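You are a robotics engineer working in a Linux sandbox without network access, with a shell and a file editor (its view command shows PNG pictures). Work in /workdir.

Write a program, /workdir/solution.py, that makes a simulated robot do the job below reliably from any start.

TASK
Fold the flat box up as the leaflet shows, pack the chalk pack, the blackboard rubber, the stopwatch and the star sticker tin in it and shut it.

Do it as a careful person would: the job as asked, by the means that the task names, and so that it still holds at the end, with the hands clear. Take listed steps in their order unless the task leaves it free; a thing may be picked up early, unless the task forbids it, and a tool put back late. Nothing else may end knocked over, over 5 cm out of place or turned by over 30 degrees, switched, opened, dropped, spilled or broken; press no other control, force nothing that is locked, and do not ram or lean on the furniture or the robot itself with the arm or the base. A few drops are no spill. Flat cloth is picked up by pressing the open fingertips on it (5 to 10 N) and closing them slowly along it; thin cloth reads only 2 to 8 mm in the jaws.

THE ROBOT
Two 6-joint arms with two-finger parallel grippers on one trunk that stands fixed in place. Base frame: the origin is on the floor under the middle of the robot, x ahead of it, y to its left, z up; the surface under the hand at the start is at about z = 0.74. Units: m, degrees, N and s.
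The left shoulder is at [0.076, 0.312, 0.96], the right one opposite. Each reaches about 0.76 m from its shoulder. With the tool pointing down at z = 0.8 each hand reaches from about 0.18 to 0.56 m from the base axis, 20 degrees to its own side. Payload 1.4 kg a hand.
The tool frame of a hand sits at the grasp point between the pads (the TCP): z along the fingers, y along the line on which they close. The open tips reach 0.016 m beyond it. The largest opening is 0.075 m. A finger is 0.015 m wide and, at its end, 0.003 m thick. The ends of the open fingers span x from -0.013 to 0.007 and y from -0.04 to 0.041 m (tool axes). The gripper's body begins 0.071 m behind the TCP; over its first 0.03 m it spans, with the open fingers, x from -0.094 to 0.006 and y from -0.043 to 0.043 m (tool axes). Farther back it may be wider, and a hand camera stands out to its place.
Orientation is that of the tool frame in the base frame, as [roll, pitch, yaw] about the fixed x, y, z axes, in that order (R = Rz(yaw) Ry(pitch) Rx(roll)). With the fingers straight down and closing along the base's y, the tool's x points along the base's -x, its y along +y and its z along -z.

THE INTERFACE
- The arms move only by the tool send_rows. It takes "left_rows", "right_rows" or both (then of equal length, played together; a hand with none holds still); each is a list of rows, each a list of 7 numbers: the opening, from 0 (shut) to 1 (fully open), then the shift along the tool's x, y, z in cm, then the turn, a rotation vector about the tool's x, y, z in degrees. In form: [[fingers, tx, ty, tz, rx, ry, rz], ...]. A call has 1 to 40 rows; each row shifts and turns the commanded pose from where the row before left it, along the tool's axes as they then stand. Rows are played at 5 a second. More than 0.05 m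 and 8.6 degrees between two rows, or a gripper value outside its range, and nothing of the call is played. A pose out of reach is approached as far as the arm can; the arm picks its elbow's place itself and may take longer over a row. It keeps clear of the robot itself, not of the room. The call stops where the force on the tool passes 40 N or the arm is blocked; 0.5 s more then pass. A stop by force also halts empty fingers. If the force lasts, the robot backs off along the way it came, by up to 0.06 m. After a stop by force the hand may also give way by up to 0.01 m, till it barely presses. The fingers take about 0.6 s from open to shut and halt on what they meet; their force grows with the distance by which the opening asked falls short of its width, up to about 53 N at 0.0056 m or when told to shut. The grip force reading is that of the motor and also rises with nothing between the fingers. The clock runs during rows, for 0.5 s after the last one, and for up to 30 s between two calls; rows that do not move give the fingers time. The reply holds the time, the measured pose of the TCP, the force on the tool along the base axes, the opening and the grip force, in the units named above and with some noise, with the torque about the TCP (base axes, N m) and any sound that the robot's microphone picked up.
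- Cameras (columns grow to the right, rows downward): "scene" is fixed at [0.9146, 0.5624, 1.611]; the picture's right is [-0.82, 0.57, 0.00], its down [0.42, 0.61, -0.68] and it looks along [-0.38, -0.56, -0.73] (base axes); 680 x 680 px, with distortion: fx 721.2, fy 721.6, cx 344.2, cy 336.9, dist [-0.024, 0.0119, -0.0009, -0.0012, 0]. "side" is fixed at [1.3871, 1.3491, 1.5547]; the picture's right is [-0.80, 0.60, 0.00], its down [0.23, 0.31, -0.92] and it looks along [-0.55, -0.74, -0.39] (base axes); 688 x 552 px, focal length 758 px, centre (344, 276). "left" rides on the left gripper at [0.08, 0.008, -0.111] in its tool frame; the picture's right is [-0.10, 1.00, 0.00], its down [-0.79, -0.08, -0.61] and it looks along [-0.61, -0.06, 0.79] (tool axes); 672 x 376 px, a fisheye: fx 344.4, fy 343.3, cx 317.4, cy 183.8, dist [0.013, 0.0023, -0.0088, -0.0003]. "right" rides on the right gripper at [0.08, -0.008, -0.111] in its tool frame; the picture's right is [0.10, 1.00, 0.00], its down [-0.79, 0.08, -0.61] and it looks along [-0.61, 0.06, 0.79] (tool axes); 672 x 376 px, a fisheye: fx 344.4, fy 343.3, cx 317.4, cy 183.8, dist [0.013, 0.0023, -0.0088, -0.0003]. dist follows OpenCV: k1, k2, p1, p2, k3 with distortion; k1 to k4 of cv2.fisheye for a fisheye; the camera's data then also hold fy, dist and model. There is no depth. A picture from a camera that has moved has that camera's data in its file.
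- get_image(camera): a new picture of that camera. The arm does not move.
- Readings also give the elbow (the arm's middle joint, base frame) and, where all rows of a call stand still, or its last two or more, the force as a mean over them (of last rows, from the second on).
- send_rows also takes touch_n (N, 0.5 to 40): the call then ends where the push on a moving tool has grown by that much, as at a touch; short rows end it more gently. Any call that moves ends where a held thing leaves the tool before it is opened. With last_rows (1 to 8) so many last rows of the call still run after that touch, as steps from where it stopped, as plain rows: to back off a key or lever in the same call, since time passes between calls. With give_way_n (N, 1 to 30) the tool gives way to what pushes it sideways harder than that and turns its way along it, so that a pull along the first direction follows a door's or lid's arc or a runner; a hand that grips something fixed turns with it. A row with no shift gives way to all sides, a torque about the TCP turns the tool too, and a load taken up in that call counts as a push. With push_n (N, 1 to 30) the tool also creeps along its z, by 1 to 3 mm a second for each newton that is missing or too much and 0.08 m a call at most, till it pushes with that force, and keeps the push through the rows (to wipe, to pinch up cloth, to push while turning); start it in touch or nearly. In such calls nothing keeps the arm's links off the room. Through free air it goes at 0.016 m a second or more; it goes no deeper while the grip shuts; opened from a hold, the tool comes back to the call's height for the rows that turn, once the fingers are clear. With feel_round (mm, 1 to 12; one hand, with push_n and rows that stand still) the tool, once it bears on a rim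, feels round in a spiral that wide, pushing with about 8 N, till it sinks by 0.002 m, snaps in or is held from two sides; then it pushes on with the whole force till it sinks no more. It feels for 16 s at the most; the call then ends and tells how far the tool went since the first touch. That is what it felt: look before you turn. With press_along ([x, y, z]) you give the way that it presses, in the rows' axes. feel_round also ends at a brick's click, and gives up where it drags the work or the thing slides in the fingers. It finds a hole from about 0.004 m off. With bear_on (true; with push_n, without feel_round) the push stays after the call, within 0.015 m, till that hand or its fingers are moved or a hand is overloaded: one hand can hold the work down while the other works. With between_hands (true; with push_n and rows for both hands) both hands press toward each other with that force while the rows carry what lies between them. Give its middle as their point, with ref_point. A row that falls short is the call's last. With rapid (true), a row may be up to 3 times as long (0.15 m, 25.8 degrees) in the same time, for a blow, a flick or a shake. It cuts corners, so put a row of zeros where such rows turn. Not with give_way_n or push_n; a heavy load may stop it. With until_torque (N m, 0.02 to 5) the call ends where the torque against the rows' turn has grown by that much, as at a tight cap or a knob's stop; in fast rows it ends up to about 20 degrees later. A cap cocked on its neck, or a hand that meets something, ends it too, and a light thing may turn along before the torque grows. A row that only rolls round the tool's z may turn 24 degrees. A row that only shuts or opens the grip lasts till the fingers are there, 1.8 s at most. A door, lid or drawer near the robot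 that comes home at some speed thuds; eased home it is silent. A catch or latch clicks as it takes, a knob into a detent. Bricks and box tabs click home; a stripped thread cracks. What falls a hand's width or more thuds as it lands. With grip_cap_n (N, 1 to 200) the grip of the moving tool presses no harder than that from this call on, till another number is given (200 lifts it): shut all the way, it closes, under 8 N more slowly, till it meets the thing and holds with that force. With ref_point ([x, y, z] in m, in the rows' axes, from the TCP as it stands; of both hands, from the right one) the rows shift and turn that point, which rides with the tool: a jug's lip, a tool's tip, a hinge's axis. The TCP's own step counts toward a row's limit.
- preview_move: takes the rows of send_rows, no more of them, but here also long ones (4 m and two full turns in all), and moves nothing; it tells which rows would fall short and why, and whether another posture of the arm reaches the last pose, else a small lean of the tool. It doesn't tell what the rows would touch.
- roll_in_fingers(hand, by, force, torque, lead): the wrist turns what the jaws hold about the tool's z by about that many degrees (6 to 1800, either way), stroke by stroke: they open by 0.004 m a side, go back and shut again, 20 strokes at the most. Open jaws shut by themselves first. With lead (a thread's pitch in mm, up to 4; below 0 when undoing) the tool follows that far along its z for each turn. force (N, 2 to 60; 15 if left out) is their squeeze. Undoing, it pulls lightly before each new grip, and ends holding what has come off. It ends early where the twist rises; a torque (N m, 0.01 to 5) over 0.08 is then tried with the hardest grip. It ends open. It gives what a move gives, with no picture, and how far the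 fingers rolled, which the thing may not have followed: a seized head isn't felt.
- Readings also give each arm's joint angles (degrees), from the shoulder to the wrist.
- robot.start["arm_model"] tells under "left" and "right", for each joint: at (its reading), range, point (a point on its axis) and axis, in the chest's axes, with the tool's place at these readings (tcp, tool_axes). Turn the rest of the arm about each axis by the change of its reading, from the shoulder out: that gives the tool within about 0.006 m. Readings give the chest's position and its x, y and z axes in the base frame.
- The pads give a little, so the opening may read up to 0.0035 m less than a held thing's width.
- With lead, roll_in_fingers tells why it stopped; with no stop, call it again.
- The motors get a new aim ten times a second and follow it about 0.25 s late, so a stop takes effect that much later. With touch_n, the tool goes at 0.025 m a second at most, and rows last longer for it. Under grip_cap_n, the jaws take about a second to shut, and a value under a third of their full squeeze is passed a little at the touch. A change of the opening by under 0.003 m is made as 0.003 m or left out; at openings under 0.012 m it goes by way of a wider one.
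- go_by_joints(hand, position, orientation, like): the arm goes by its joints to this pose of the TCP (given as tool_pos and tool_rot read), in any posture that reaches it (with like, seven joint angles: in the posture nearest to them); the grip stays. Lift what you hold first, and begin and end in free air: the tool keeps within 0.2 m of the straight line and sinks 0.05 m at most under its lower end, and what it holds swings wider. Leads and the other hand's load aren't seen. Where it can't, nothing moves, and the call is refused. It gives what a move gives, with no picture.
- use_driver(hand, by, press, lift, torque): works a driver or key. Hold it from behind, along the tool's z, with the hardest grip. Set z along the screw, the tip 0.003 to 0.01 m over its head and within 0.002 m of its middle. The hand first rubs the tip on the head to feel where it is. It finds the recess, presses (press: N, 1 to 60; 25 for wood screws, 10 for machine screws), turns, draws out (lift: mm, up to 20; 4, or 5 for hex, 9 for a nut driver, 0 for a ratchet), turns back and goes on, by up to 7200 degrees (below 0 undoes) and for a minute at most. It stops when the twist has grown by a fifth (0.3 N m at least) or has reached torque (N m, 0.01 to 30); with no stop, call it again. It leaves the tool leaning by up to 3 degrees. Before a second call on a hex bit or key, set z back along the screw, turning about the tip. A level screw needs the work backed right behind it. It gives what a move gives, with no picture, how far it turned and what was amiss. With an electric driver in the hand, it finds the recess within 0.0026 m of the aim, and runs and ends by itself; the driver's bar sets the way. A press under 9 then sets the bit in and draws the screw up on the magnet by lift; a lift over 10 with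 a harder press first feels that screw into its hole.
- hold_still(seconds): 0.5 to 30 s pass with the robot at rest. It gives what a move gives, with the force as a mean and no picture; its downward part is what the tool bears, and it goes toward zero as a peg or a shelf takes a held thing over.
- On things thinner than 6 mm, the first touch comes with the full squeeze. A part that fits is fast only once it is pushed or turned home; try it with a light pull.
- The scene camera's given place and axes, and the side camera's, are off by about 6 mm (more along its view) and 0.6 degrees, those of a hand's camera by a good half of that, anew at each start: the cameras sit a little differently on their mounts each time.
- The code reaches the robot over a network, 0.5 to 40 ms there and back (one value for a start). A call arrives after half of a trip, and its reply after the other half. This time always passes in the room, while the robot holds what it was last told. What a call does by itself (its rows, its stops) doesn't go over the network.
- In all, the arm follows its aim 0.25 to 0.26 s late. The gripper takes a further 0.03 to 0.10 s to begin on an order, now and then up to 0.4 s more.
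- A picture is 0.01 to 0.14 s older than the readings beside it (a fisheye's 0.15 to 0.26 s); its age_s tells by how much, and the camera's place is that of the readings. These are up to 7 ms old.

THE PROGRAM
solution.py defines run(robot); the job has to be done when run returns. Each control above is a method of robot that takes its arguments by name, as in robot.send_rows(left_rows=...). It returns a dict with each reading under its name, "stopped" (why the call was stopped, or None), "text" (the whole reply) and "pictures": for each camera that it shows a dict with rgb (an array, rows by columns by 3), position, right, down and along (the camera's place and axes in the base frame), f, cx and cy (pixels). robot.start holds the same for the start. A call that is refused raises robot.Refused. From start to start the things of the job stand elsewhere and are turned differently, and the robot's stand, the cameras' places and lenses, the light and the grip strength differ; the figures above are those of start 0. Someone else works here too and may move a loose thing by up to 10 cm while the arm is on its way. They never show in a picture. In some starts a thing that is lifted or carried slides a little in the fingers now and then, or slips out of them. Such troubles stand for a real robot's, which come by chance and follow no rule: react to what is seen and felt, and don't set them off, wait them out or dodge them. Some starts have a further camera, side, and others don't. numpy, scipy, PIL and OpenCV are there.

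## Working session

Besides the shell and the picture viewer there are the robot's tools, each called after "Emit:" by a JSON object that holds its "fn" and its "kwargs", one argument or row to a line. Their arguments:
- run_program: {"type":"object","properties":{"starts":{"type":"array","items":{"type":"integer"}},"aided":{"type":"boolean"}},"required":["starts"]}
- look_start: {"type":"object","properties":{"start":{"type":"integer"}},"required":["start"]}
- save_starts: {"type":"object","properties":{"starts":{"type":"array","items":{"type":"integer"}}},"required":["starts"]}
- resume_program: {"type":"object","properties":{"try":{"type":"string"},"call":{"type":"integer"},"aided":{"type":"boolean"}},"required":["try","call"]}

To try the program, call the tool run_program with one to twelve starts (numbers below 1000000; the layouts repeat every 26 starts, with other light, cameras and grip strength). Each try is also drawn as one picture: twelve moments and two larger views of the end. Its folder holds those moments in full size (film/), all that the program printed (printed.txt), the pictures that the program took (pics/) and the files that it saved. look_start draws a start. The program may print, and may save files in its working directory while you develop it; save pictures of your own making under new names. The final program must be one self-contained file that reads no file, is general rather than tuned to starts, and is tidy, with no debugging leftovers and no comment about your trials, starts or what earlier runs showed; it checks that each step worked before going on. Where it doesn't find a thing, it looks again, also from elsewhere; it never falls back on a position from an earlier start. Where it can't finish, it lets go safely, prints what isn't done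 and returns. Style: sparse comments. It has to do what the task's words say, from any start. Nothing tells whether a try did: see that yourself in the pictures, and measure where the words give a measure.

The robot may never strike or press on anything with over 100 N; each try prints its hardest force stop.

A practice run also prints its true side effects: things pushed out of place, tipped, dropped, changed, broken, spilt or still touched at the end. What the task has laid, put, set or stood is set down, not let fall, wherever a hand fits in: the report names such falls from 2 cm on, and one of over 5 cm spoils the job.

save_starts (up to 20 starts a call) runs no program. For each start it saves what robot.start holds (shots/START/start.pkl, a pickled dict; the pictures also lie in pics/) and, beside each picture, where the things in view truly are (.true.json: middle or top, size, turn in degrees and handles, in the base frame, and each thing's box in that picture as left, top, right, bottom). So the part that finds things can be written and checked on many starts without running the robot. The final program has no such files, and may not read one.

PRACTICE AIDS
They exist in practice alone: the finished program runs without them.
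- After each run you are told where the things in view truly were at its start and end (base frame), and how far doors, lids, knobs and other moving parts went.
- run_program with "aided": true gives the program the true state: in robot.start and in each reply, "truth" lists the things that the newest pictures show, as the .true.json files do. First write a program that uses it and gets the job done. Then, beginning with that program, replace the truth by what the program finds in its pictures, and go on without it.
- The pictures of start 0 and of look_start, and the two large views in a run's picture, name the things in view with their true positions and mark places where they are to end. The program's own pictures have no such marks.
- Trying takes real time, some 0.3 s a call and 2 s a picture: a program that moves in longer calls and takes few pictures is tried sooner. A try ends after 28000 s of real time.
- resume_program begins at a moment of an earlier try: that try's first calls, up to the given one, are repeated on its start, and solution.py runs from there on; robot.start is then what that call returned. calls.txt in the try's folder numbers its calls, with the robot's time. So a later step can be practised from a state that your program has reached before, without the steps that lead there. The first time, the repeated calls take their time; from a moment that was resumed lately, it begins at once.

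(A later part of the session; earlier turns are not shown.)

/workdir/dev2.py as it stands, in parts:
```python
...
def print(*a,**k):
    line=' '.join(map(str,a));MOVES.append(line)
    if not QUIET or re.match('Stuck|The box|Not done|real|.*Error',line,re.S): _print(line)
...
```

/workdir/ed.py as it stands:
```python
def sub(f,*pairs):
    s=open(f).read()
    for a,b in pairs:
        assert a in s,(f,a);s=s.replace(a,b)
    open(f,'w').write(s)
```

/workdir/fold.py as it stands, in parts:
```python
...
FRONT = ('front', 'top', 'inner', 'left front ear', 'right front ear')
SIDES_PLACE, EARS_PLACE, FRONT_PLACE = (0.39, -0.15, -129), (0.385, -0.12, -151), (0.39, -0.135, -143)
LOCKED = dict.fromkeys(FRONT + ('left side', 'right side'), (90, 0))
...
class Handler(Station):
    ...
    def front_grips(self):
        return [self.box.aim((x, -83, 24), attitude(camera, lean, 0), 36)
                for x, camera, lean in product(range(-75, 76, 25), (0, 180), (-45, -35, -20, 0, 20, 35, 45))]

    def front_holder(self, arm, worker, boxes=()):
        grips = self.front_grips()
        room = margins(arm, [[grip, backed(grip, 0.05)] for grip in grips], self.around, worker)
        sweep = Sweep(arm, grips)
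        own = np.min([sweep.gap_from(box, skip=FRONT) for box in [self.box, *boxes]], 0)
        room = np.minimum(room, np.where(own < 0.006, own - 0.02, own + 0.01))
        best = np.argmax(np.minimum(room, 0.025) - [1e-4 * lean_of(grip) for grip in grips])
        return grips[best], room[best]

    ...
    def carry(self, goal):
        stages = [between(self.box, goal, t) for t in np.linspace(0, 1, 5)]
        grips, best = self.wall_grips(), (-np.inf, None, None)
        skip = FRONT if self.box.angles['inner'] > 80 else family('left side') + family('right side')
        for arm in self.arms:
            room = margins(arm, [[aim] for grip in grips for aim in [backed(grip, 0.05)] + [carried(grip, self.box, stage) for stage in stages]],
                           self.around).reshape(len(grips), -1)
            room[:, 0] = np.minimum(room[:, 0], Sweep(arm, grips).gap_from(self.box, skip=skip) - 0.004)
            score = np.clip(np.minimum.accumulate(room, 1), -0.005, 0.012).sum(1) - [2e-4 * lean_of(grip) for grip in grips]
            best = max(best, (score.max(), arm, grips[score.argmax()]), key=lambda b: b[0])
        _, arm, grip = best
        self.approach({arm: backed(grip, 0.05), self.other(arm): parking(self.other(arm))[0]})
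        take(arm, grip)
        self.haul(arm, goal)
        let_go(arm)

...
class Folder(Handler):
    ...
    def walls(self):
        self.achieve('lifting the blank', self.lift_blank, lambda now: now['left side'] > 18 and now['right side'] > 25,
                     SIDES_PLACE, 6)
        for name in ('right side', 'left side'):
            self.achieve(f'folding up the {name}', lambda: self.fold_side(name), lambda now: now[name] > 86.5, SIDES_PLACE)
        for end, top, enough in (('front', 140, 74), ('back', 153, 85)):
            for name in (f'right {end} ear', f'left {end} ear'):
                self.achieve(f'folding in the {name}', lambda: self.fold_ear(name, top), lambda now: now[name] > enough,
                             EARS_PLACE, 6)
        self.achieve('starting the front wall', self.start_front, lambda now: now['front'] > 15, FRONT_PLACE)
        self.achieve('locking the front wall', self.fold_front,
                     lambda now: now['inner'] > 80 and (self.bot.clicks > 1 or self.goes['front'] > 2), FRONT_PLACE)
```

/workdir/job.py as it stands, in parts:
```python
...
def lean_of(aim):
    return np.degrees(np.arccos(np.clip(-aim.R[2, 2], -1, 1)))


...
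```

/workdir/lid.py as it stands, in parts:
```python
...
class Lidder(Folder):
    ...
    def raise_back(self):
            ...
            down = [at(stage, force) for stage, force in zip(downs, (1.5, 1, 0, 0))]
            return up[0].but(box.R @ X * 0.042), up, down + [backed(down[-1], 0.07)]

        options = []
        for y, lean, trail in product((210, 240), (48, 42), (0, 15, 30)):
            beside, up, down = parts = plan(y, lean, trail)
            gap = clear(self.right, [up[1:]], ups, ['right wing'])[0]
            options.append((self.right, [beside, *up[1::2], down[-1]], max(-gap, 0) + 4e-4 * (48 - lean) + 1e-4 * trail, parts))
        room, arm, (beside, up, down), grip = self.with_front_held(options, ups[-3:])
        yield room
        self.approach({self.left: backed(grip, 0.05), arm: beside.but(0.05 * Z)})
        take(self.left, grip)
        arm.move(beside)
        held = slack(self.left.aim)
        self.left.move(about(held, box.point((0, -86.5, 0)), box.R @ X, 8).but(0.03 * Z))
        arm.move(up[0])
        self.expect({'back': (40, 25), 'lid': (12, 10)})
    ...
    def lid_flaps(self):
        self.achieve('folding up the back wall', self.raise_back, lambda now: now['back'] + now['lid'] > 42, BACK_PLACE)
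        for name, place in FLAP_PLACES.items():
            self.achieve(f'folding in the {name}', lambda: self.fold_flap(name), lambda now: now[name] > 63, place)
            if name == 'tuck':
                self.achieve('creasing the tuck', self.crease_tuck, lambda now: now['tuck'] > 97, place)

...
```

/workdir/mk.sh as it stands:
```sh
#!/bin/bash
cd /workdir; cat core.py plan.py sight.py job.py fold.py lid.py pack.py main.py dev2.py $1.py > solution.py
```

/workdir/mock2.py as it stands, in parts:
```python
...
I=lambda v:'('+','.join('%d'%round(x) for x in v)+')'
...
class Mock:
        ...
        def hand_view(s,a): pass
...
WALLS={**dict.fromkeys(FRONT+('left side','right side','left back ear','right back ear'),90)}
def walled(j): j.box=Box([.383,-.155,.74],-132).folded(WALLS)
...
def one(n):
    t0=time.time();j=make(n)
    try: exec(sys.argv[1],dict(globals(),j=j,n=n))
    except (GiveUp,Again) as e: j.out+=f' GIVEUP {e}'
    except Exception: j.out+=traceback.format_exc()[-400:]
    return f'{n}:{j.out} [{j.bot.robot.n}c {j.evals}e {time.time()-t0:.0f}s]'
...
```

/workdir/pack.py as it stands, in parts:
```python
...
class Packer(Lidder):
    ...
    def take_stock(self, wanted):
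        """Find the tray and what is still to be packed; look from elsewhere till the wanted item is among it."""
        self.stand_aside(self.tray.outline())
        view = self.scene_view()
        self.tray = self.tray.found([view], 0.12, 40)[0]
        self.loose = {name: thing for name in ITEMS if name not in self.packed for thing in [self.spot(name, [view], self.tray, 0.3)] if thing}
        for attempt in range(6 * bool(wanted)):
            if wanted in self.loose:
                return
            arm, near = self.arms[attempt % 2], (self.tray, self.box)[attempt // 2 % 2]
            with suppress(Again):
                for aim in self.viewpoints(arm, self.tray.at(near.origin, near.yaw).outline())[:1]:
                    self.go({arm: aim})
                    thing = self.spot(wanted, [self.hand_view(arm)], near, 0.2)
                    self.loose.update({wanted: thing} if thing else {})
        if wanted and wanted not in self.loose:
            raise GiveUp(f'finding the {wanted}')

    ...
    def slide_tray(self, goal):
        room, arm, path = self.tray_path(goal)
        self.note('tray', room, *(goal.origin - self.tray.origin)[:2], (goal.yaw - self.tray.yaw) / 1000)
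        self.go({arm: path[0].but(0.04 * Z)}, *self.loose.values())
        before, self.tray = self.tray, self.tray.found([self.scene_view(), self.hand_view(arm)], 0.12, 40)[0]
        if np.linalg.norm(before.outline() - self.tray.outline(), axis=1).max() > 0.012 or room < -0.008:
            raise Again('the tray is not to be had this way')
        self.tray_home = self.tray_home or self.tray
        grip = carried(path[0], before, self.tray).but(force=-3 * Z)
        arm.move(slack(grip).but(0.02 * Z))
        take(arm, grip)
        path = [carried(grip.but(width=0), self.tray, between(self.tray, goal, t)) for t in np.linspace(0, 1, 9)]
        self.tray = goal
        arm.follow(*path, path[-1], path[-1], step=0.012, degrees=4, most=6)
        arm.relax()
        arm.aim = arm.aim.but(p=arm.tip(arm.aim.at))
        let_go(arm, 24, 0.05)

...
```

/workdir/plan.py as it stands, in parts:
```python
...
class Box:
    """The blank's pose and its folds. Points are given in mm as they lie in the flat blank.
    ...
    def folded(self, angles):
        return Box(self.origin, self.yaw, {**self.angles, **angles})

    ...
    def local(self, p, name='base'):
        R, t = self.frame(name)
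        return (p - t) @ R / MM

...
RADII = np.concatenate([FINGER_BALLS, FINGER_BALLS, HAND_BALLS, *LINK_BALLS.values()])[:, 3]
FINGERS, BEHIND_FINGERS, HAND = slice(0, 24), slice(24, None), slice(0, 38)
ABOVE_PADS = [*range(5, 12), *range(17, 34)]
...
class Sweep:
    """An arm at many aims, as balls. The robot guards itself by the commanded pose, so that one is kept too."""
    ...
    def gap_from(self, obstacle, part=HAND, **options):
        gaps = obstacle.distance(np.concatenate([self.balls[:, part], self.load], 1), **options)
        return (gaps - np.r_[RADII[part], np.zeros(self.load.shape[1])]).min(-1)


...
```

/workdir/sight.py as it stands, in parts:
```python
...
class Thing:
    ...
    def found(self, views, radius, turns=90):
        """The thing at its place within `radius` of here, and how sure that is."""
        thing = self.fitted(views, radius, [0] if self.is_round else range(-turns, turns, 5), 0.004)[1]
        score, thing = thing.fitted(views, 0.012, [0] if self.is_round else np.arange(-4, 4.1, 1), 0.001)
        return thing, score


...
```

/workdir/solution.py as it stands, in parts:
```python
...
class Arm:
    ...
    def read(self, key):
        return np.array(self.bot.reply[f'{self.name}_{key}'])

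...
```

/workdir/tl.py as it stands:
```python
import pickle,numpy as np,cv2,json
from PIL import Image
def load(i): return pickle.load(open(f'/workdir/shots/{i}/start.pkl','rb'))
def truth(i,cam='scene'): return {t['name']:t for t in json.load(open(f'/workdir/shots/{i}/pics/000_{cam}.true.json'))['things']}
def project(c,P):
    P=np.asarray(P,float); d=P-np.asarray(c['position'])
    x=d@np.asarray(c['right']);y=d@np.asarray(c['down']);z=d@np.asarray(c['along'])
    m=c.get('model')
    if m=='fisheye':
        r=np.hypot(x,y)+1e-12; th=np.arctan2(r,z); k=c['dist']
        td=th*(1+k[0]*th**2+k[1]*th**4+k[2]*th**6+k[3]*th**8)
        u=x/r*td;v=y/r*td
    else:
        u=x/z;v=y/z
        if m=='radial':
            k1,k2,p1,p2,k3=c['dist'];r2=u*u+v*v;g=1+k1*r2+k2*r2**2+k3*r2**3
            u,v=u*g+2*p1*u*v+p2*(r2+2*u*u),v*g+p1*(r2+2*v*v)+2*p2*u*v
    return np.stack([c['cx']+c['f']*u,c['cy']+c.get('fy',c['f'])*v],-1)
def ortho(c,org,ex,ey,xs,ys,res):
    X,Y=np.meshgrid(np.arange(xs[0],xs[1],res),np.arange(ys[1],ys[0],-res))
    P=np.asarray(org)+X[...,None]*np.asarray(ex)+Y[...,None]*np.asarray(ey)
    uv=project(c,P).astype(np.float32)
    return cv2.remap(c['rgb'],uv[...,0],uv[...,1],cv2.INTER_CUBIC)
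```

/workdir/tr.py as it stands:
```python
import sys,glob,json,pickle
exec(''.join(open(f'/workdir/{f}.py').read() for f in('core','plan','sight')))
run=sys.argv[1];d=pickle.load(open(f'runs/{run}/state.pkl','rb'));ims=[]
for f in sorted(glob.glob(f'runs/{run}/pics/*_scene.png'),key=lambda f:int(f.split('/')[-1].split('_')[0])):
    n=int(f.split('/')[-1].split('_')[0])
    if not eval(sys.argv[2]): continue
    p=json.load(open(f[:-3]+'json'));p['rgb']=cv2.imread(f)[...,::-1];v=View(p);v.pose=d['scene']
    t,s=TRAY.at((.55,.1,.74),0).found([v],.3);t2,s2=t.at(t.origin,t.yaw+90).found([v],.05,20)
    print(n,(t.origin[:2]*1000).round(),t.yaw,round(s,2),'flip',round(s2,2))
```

```bash
cd /workdir && export OMP_NUM_THREADS=1 OPENBLAS_NUM_THREADS=1 && cat > /tmp/e.py <<'E'
from ed import sub
sub('plan.py',("FINGERS, BEHIND_FINGERS, HAND = slice(0, 24), slice(24, None), slice(0, 38)","FINGERS, BEHIND_FINGERS, PALM, HAND = slice(0, 24), slice(24, None), slice(24, 38), slice(0, 38)"))
sub('fold.py',("""        own = np.min([sweep.gap_from(box, skip=FRONT) for box in [self.box, *boxes]], 0)
""","""        own = np.min([sweep.gap_from(self.box, PALM)] + [sweep.gap_from(box, skip=FRONT) for box in [self.box, *boxes]], 0)
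"""),
("""            room[:, 0] = np.minimum(room[:, 0], Sweep(arm, grips).gap_from(self.box, skip=skip) - 0.004)
""","""            sweep = Sweep(arm, grips)
            room[:, 0] = np.min([room[:, 0], sweep.gap_from(self.box, skip=skip) - 0.004, sweep.gap_from(self.box, PALM) - 0.004], 0)
"""),
("""                     lambda now: now['inner'] > 80 and (self.bot.clicks > 1 or self.goes['front'] > 2), FRONT_PLACE)
""","""                     lambda now: now['inner'] > 62 and self.bot.clicks > 1 or now['inner'] > 86 and self.goes['front'] > 2, FRONT_PLACE)
        self.box = self.box.folded(dict.fromkeys(LOCKED, 90))
"""))
sub('pack.py',("self.tray.found([view], 0.12, 40)[0]","self.tray.found([view], 0.2)[0]"),("self.hand_view(arm)], 0.12, 40)[0]","self.hand_view(arm)], 0.12)[0]"))
E
python /tmp/e.py 2>&1 || PYTHONPATH=/workdir python /tmp/e.py; cat > t5.py <<'E'
walled(j);j.box=Box([.388,-.118,.74],-124).folded(WALLS)
tw=j.teamwork
def tw2(*a,**k):
    r=tw(*a,**k);h=r[-1];j.last_h=I([*j.box.local(h.p),lean_of(h),np.sign((j.box.R.T@h.R[:,0])[0]),np.sign(h.R[2,0]),1000*r[0]]);return r
j.teamwork=tw2
ap=j.approach
def ap2(*a): j.out+=' H'+j.last_h;ap(*a)
j.approach=ap2
j.lid_flaps()
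E
python mock2.py "$(cat t5.py)" 11 0
```

```text
11: |bwc H(-75,-83,24,35,-1,-1,-20) !no room for the arms !no room for the arms !no room for the armsc H(-50,-83,24,45,-1,-1,-45) !no room for the arms -15(348,-120,-109) GIVEUP folding up the back wall [40c 192e 25s]
0: |bwc H(-75,-83,24,20,1,1,-23) H(-50,-83,24,45,-1,-1,4) 4(408,-100,-136) |rw H(-25,-83,24,0,1,0,20) 20 |tc H(-50,-83,24,0,-1,0,10) H(-50,-83,24,0,-1,0,10) 10(365,-100,-154) |ct H(-50,-83,24,0,-1,0,20) 20 |lwc H(50,-83,24,45,1,-1,19) H(50,-83,24,45,1,-1,19) 19(362,-88,-82) [165c 50e 12s]
```

```bash
cd /workdir && export OMP_NUM_THREADS=1 OPENBLAS_NUM_THREADS=1 && cat > t6.py <<'E'
j.box=box=Box([.388,-.12,.74],-124).folded(WALLS)
G=j.front_grips();sw=Sweep(j.left,G)
ups=[box.folded({'back':min(a,90),'lid':max(a-90,0)}) for a in (92,104,115)]
ok=(sw.room>0.005)&(sw.gap_from(box,PALM)>0.004)
for i in np.flatnonzero(ok):
    g=G[i];print(I([box.local(g.p)[0],lean_of(g),np.sign((box.R.T@g.R[:,0])[0]),np.sign(g.R[2,0]),1000*sw.room[i]]),I([1000*sw.gap_from(u,slice(0,34),skip=FRONT)[i] for u in ups]),I([1000*sw.gap_from(u,skip=FRONT)[i] for u in ups]))
E
sed -i 's/exec(sys.argv\[1\],dict(globals(),j=j,n=n))/exec(sys.argv[1],dict(globals(),j=j,n=n))/' mock2.py; python mock2.py "$(cat t6.py)" 0 | head -50
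```

```text
0: [4c 0e 1s]
(-75,45,1,1,10) (-10,-10,-10) (-10,-10,-10)
(-75,35,1,1,32) (-11,-11,-11) (-11,-11,-11)
(-75,20,1,1,60) (-3,-3,-3) (-3,-3,-3)
(-75,0,1,0,44) (-3,-3,-3) (-3,-3,-12)
(-75,20,1,-1,25) (8,8,8) (8,8,-21)
(-75,35,1,-1,7) (18,18,18) (18,18,-12)
(-75,45,-1,-1,40) (-6,-6,-6) (-6,-6,-6)
(-75,35,-1,-1,63) (0,0,0) (0,0,-1)
(-75,20,-1,-1,76) (9,9,9) (9,9,-21)
(-75,0,-1,0,77) (19,19,19) (19,19,-19)
(-75,20,-1,1,55) (22,22,22) (22,22,-4)
(-50,45,1,1,10) (-10,-10,-10) (-10,-10,-10)
(-50,35,1,1,32) (-2,-2,-2) (-2,-2,-2)
(-50,20,1,1,53) (-7,-7,-7) (-7,-7,-7)
(-50,0,1,0,37) (9,9,9) (9,9,-21)
(-50,20,1,-1,18) (29,29,29) (29,18,-20)
(-50,45,-1,-1,40) (14,14,14) (14,14,0)
(-50,35,-1,-1,67) (24,24,24) (24,23,-11)
(-50,20,-1,-1,83) (33,33,33) (33,18,-20)
(-50,0,-1,0,74) (44,44,44) (44,20,-18)
(-50,20,-1,1,47) (31,31,31) (31,29,-3)
(-25,35,1,1,32) (-7,-7,-7) (-7,-7,-7)
(-25,20,1,1,45) (-3,-3,-3) (-3,-3,-3)
(-25,0,1,0,31) (24,24,24) (24,18,-20)
(-25,20,1,-1,12) (48,48,48) (48,19,-19)
(-25,45,-1,-1,40) (27,27,27) (27,26,-3)
(-25,35,-1,-1,67) (39,39,39) (39,21,-18)
(-25,20,-1,-1,89) (57,57,49) (55,19,-18)
(-25,0,-1,0,70) (50,50,50) (50,21,-17)
(-25,20,-1,1,38) (11,11,11) (11,11,1)
(0,20,1,1,38) (0,0,0) (0,0,-10)
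(0,0,1,0,24) (36,36,36) (36,19,-19)
(0,20,1,-1,6) (57,57,49) (57,20,-17)
(0,45,-1,-1,40) (30,30,30) (30,25,-12)
(0,35,-1,-1,67) (40,40,40) (40,22,-17)
(0,20,-1,-1,80) (57,57,49) (56,20,-17)
(0,0,-1,0,62) (36,36,36) (36,22,-16)
(0,20,-1,1,27) (0,0,0) (0,0,0)
(25,20,1,1,31) (11,11,11) (11,11,-10)
(25,0,1,0,18) (50,50,50) (50,20,-19)
(25,45,-1,-1,40) (13,13,13) (13,13,-11)
(25,35,-1,-1,67) (22,22,22) (22,22,-15)
(25,20,-1,-1,66) (48,48,48) (48,21,-16)
(25,0,-1,0,48) (24,24,24) (24,24,-15)
(25,20,-1,1,8) (-3,-3,-3) (-3,-3,-3)
(50,20,1,1,25) (31,31,31) (31,26,-9)
(50,0,1,0,12) (44,44,44) (44,21,-18)
(50,35,-1,-1,67) (16,16,16) (16,16,-14)
(50,20,-1,-1,52) (29,29,29) (29,22,-14)
```

```bash
cd /workdir && export OMP_NUM_THREADS=1 OPENBLAS_NUM_THREADS=1 && sed -i 's/self.with_front_held(options, ups\[-3:\])/self.with_front_held(options, [ups[-2]])/' lid.py && python mock2.py "$(cat t5.py)" 11 0 9 20 | cut -c1-420
```

```text
11: |bwc H(-75,-83,24,0,-1,0,11) H(-75,-83,24,0,-1,0,11) 11(378,-130,-121) |rwc H(-25,-83,24,0,1,0,-57) H(-75,-83,24,0,-1,0,11) 11(350,-145,-143) |tc H(-50,-83,24,0,1,0,-24) H(-75,-83,24,0,-1,0,7) 7(335,-120,-151) |ct H(-75,-83,24,0,-1,0,18) 18 |lwc H(50,-83,24,45,1,-1,-2) H(50,-83,24,45,1,-1,9) 9(372,-138,-91) [179c 51e 12s]
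0: |bw H(-75,-83,24,0,-1,0,16) 16 |rwc H(-25,-83,24,0,1,0,20) H(-25,-83,24,0,1,0,20) 20(370,-115,-128) |tc H(-50,-83,24,0,-1,0,10) H(-50,-83,24,0,-1,0,10) 10(365,-100,-154) |ct H(-50,-83,24,0,-1,0,20) 20 |lwc H(50,-83,24,45,1,-1,19) H(50,-83,24,45,1,-1,19) 19(362,-88,-82) [159c 11e 6s]
9: |bw H(-75,-83,24,0,-1,0,16) 16 |rw H(-50,-83,24,45,-1,-1,20) 20 |tc H(-25,-83,24,0,1,0,18) H(-25,-83,24,0,1,0,18) 18(365,-100,-154) |ct H(-50,-83,24,0,-1,0,20) 20 |lwc H(50,-83,24,45,1,-1,13) H(50,-83,24,45,1,-1,13) 13(362,-118,-82) [151c 9e 5s]
20: |bwc H(-75,-83,24,0,-1,0,8) H(-75,-83,24,0,-1,0,8) 8(398,-160,-133) |rwc H(-50,-83,24,35,-1,-1,20) H(-50,-83,24,35,-1,-1,20) 20(360,-115,-128) |tc H(-25,-83,24,0,1,0,18) H(-25,-83,24,0,1,0,18) 18(365,-100,-154) |ct H(-50,-83,24,0,-1,0,20) 20 |lwc H(50,-83,24,45,1,-1,19) H(50,-83,24,45,1,-1,19) 19(362,-88,-82) [173c 13e 6s]
```

```bash
cd /workdir && grep -H -E 'has moved|left the tool' runs/*/moves.txt | grep -v '  \. ' | sed -E 's/runs.//; s/.moves.txt//' | cut -c1-90 | awk -F: '{k=$1": "$2; c[k]++} END{for(k in c) print k, c[k]}' | sort | tail -50
```

```text
064_start14:     stopped in row 1 (left hand) 1
064_start14:     the box has moved 1
066_start14:     stopped in row 1 (left hand) 1
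068_start19:     the box has moved 1
074_start14:     stopped in row 9 (right hand) 1
082_start0:     stopped in row 5 (left hand) 1
082_start0:     the box has moved 1
082_start0:     the star sticker tin has moved 4
082_start10:     the box has moved 1
082_start19:     stopped in row 6 (right hand) 1
082_start19:     the box has moved 2
086_start35:     stopped in row 4 (right hand) 1
```

```bash
cd /workdir && for r in 082_start0 082_start10 082_start19 064_start14 068_start19; do echo == $r; grep -B2 -E 'has moved' runs/$r/moves.txt | cut -c1-150 | head -9; tail -8 runs/$r/printed.txt | cut -c1-250; done
```

```text
== 082_start0
  . #843 d(-7,11)-2 F=90 T80 |r (97,-82,66) F(2,0,4) w36
  look v3 s0.76 #850 t1175 d(2,6)+1
    the box has moved
--
  . #956 d(1,6)+0 |r (323,-56,202) F(1,2,0) w30
    star sticker tin 0.28
    the star sticker tin has moved
--
  . #995 d(2,6)+1 |r (321,-18,203) F(-1,2,0) w30
Stuck at: the box is out of sight. Not done: shutting it.
real s 3029 cpu 222  lb:ddd rfe:c! lfe:! fw:! bw:c t:c lw:ccc! sst:ccc!!!!!! ps:! br:s! cp:s sl:c
== 082_start10
  . #180 d(2,-8)+0 |r (121,24,76) F(-2,5,-1) w75
  look v3 s0.88 #187 t198 d(6,-7)+0
    the box has moved
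Stuck at: locking the front wall. Not done: folding its walls, folding its lid, packing it, shutting it.
real s 1872 cpu 123  lb:ddddd! rs:c rfe:cc!! lfe:! lbe:c fw:c fw:c!!
== 082_start19
  . #1145 d(1,-14)-1 I=90 lid=41 tk=102 Lw=69 Rw=75 T80 |r (1,9,146) F(3,-2,1) w0
  look v3 s0.64 #1152 t1552 d(12,-3)-1 I=96/90 lid=90/41 tk=58/102 Lw=86/69 Rw=88/75
    the box has moved
--
  . #1179 d(19,-15)-1 I=90 B=42 Lw=69 T80 |r (-150,-121,123) F(11,-2,-2) w0
  look v4 s0.63 #1181 t1576 d(11,-4)-1 Ls=94/90 LF=94/90 I=98/90 B=89/42 Lw=85/69
    the box has moved
Stuck at: shutting the lid. Not done: shutting it.
real s 2690 cpu 178  lb:d rfe:c! lfe:! lbe:c fw:c bw:c t:c lw:c br:s! cp:s sl:ccccc!!!!
== 064_start14
  . #625 t967 d(10,-32)+9 LF=-44 LB=-42 F=36 T=28 I=14 |r (-12,60,126) F(7,-8,-2) w0
  look v3 s0.77 #632 t970 d(0,5)-0 LF=91/-44 LB=158/-42 F=43/36 T=82/28 I=147/14
    the box has moved
    stopped in row 1 (left hand): the held thing left the tool; the commanded pose is now the measured one
  look v3 s0.76 #512 t854 d(-2,5)-0 LF=86/-45 LB=157/-42 F=54/51 I=61/27
  look v4 s0.77 #583 t913 d(0,4)+0 LF=91/-44 LB=157/-42 F=48/51 T=82/29 I=146/14
  look v2 s0.70 #600 t932 d(0,5)-0 LF=91/-44 RF=89/85 LB=157/-42 F=45/40 T=81/28 I=146/14
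  look v3 s0.71 #621 t957 d(0,5)-0 LF=92/-44 RF=90/83 LB=158/-42 F=43/37 T=83/29 I=147/14
  look v3 s0.77 #632 t970 d(0,5)-0 LF=91/-44 LB=158/-42 F=43/36 T=82/28 I=147/14
    the box has moved
  look v4 s0.72 #650 t995 d(-1,5)+0 LF=91/-44 RF=90/83 LB=160/-42 F=89/36 T=82/28 I=157/14
== 068_start19
  . #225 t325 d(11,1)-0 |l (121,-122,88) F(0,0,-1) w68
  look v3 s0.79 #232 t328 d(6,-3)-0
    the box has moved
starting the front wall at (387,-159,203)
  look v2 s0.80 #450 t708 d(9,-1)-0
  look v3 s0.79 #461 t718 d(9,0)+0
  look v3 s0.73 #489 t744 d(8,-2)-0 F=21/21
locking the front wall at (384,-158,228)
    stopped in row 1 (left hand): the force on the tool passed its limit at 40 N (the readings are from after the stop); the commanded pose is now the measured one
  look v3 s0.68 #544 t782 d(8,-3)-0 tilt6 LF=82/89 RF=82/89 F=74/85 I=47/67 B=0/5
GiveUp('locking the front wall')
```

```bash
cd /workdir && grep -H -E '^survey' runs/0[6-9]*/moves.txt | sed -E 's/runs.//; s/.moves.txt:survey//' | awk '{printf "%s %s %s; ", $1,$3,$4} END{print ""}' | cut -c1-1800; grep -h -E '^    (star|stop|black|chalk)[a-z ]+ 0\.' runs/08*/moves.txt | awk '{k=$1; v=$NF; s[k]=s[k]" "v} END{for(k in s) print k, s[k]}' | while read k rest; do echo -n "$k: "; echo $rest | tr ' ' '\n' | sort -n | awk '{a[NR]=$1} END{print a[1],a[2],a[3],a[4],a[5],a[6],"median",a[int(NR/2)],NR}'; done
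```

```text
068_start19 #84 t106; 068_start6 #82 t106; 073_start0 #96 t132; 073_start13 #84 t107; 073_start19 #82 t108; 073_start2 #110 t148; 073_start20 #84 t108; 073_start4 #84 t108; 074_start0 #96 t123; 074_start1 #86 t105; 074_start10 #84 t104; 074_start14 #84 t109; 074_start20 #84 t106; 074_start24 #84 t106; 074_start6 #84 t109; 082_start0 #84 t110; 082_start1 #84 t106; 082_start10 #84 t103; 082_start19 #84 t109; 082_start24 #84 t106; 082_start5 #84 t102; 082_start6 #84 t108; 082_start9 #84 t104; 086_start26 #84 t133; 086_start31 #84 t124; 086_start32 #90 t221; 086_start35 #84 t171; 086_start37 #84 t143; 086_start46 #86 t138; 086_start48 #84 t122; 
star: 0.27 0.28 0.28 0.28 0.32 0.33 median 0.60 47
blackboard: 0.49 0.49 0.51 0.53 0.58 0.58 median 0.67 50
stopwatch: 0.59 0.60 0.65 0.66 0.67 0.67 median 0.72 46
chalk: 0.62 0.70 0.71 0.71 0.72 0.73 median 0.79 53
```

```bash
cd /workdir
./mk.sh x4 && python -c "import ast;ast.parse(open('solution.py').read())"
```

```text
(no output)
```

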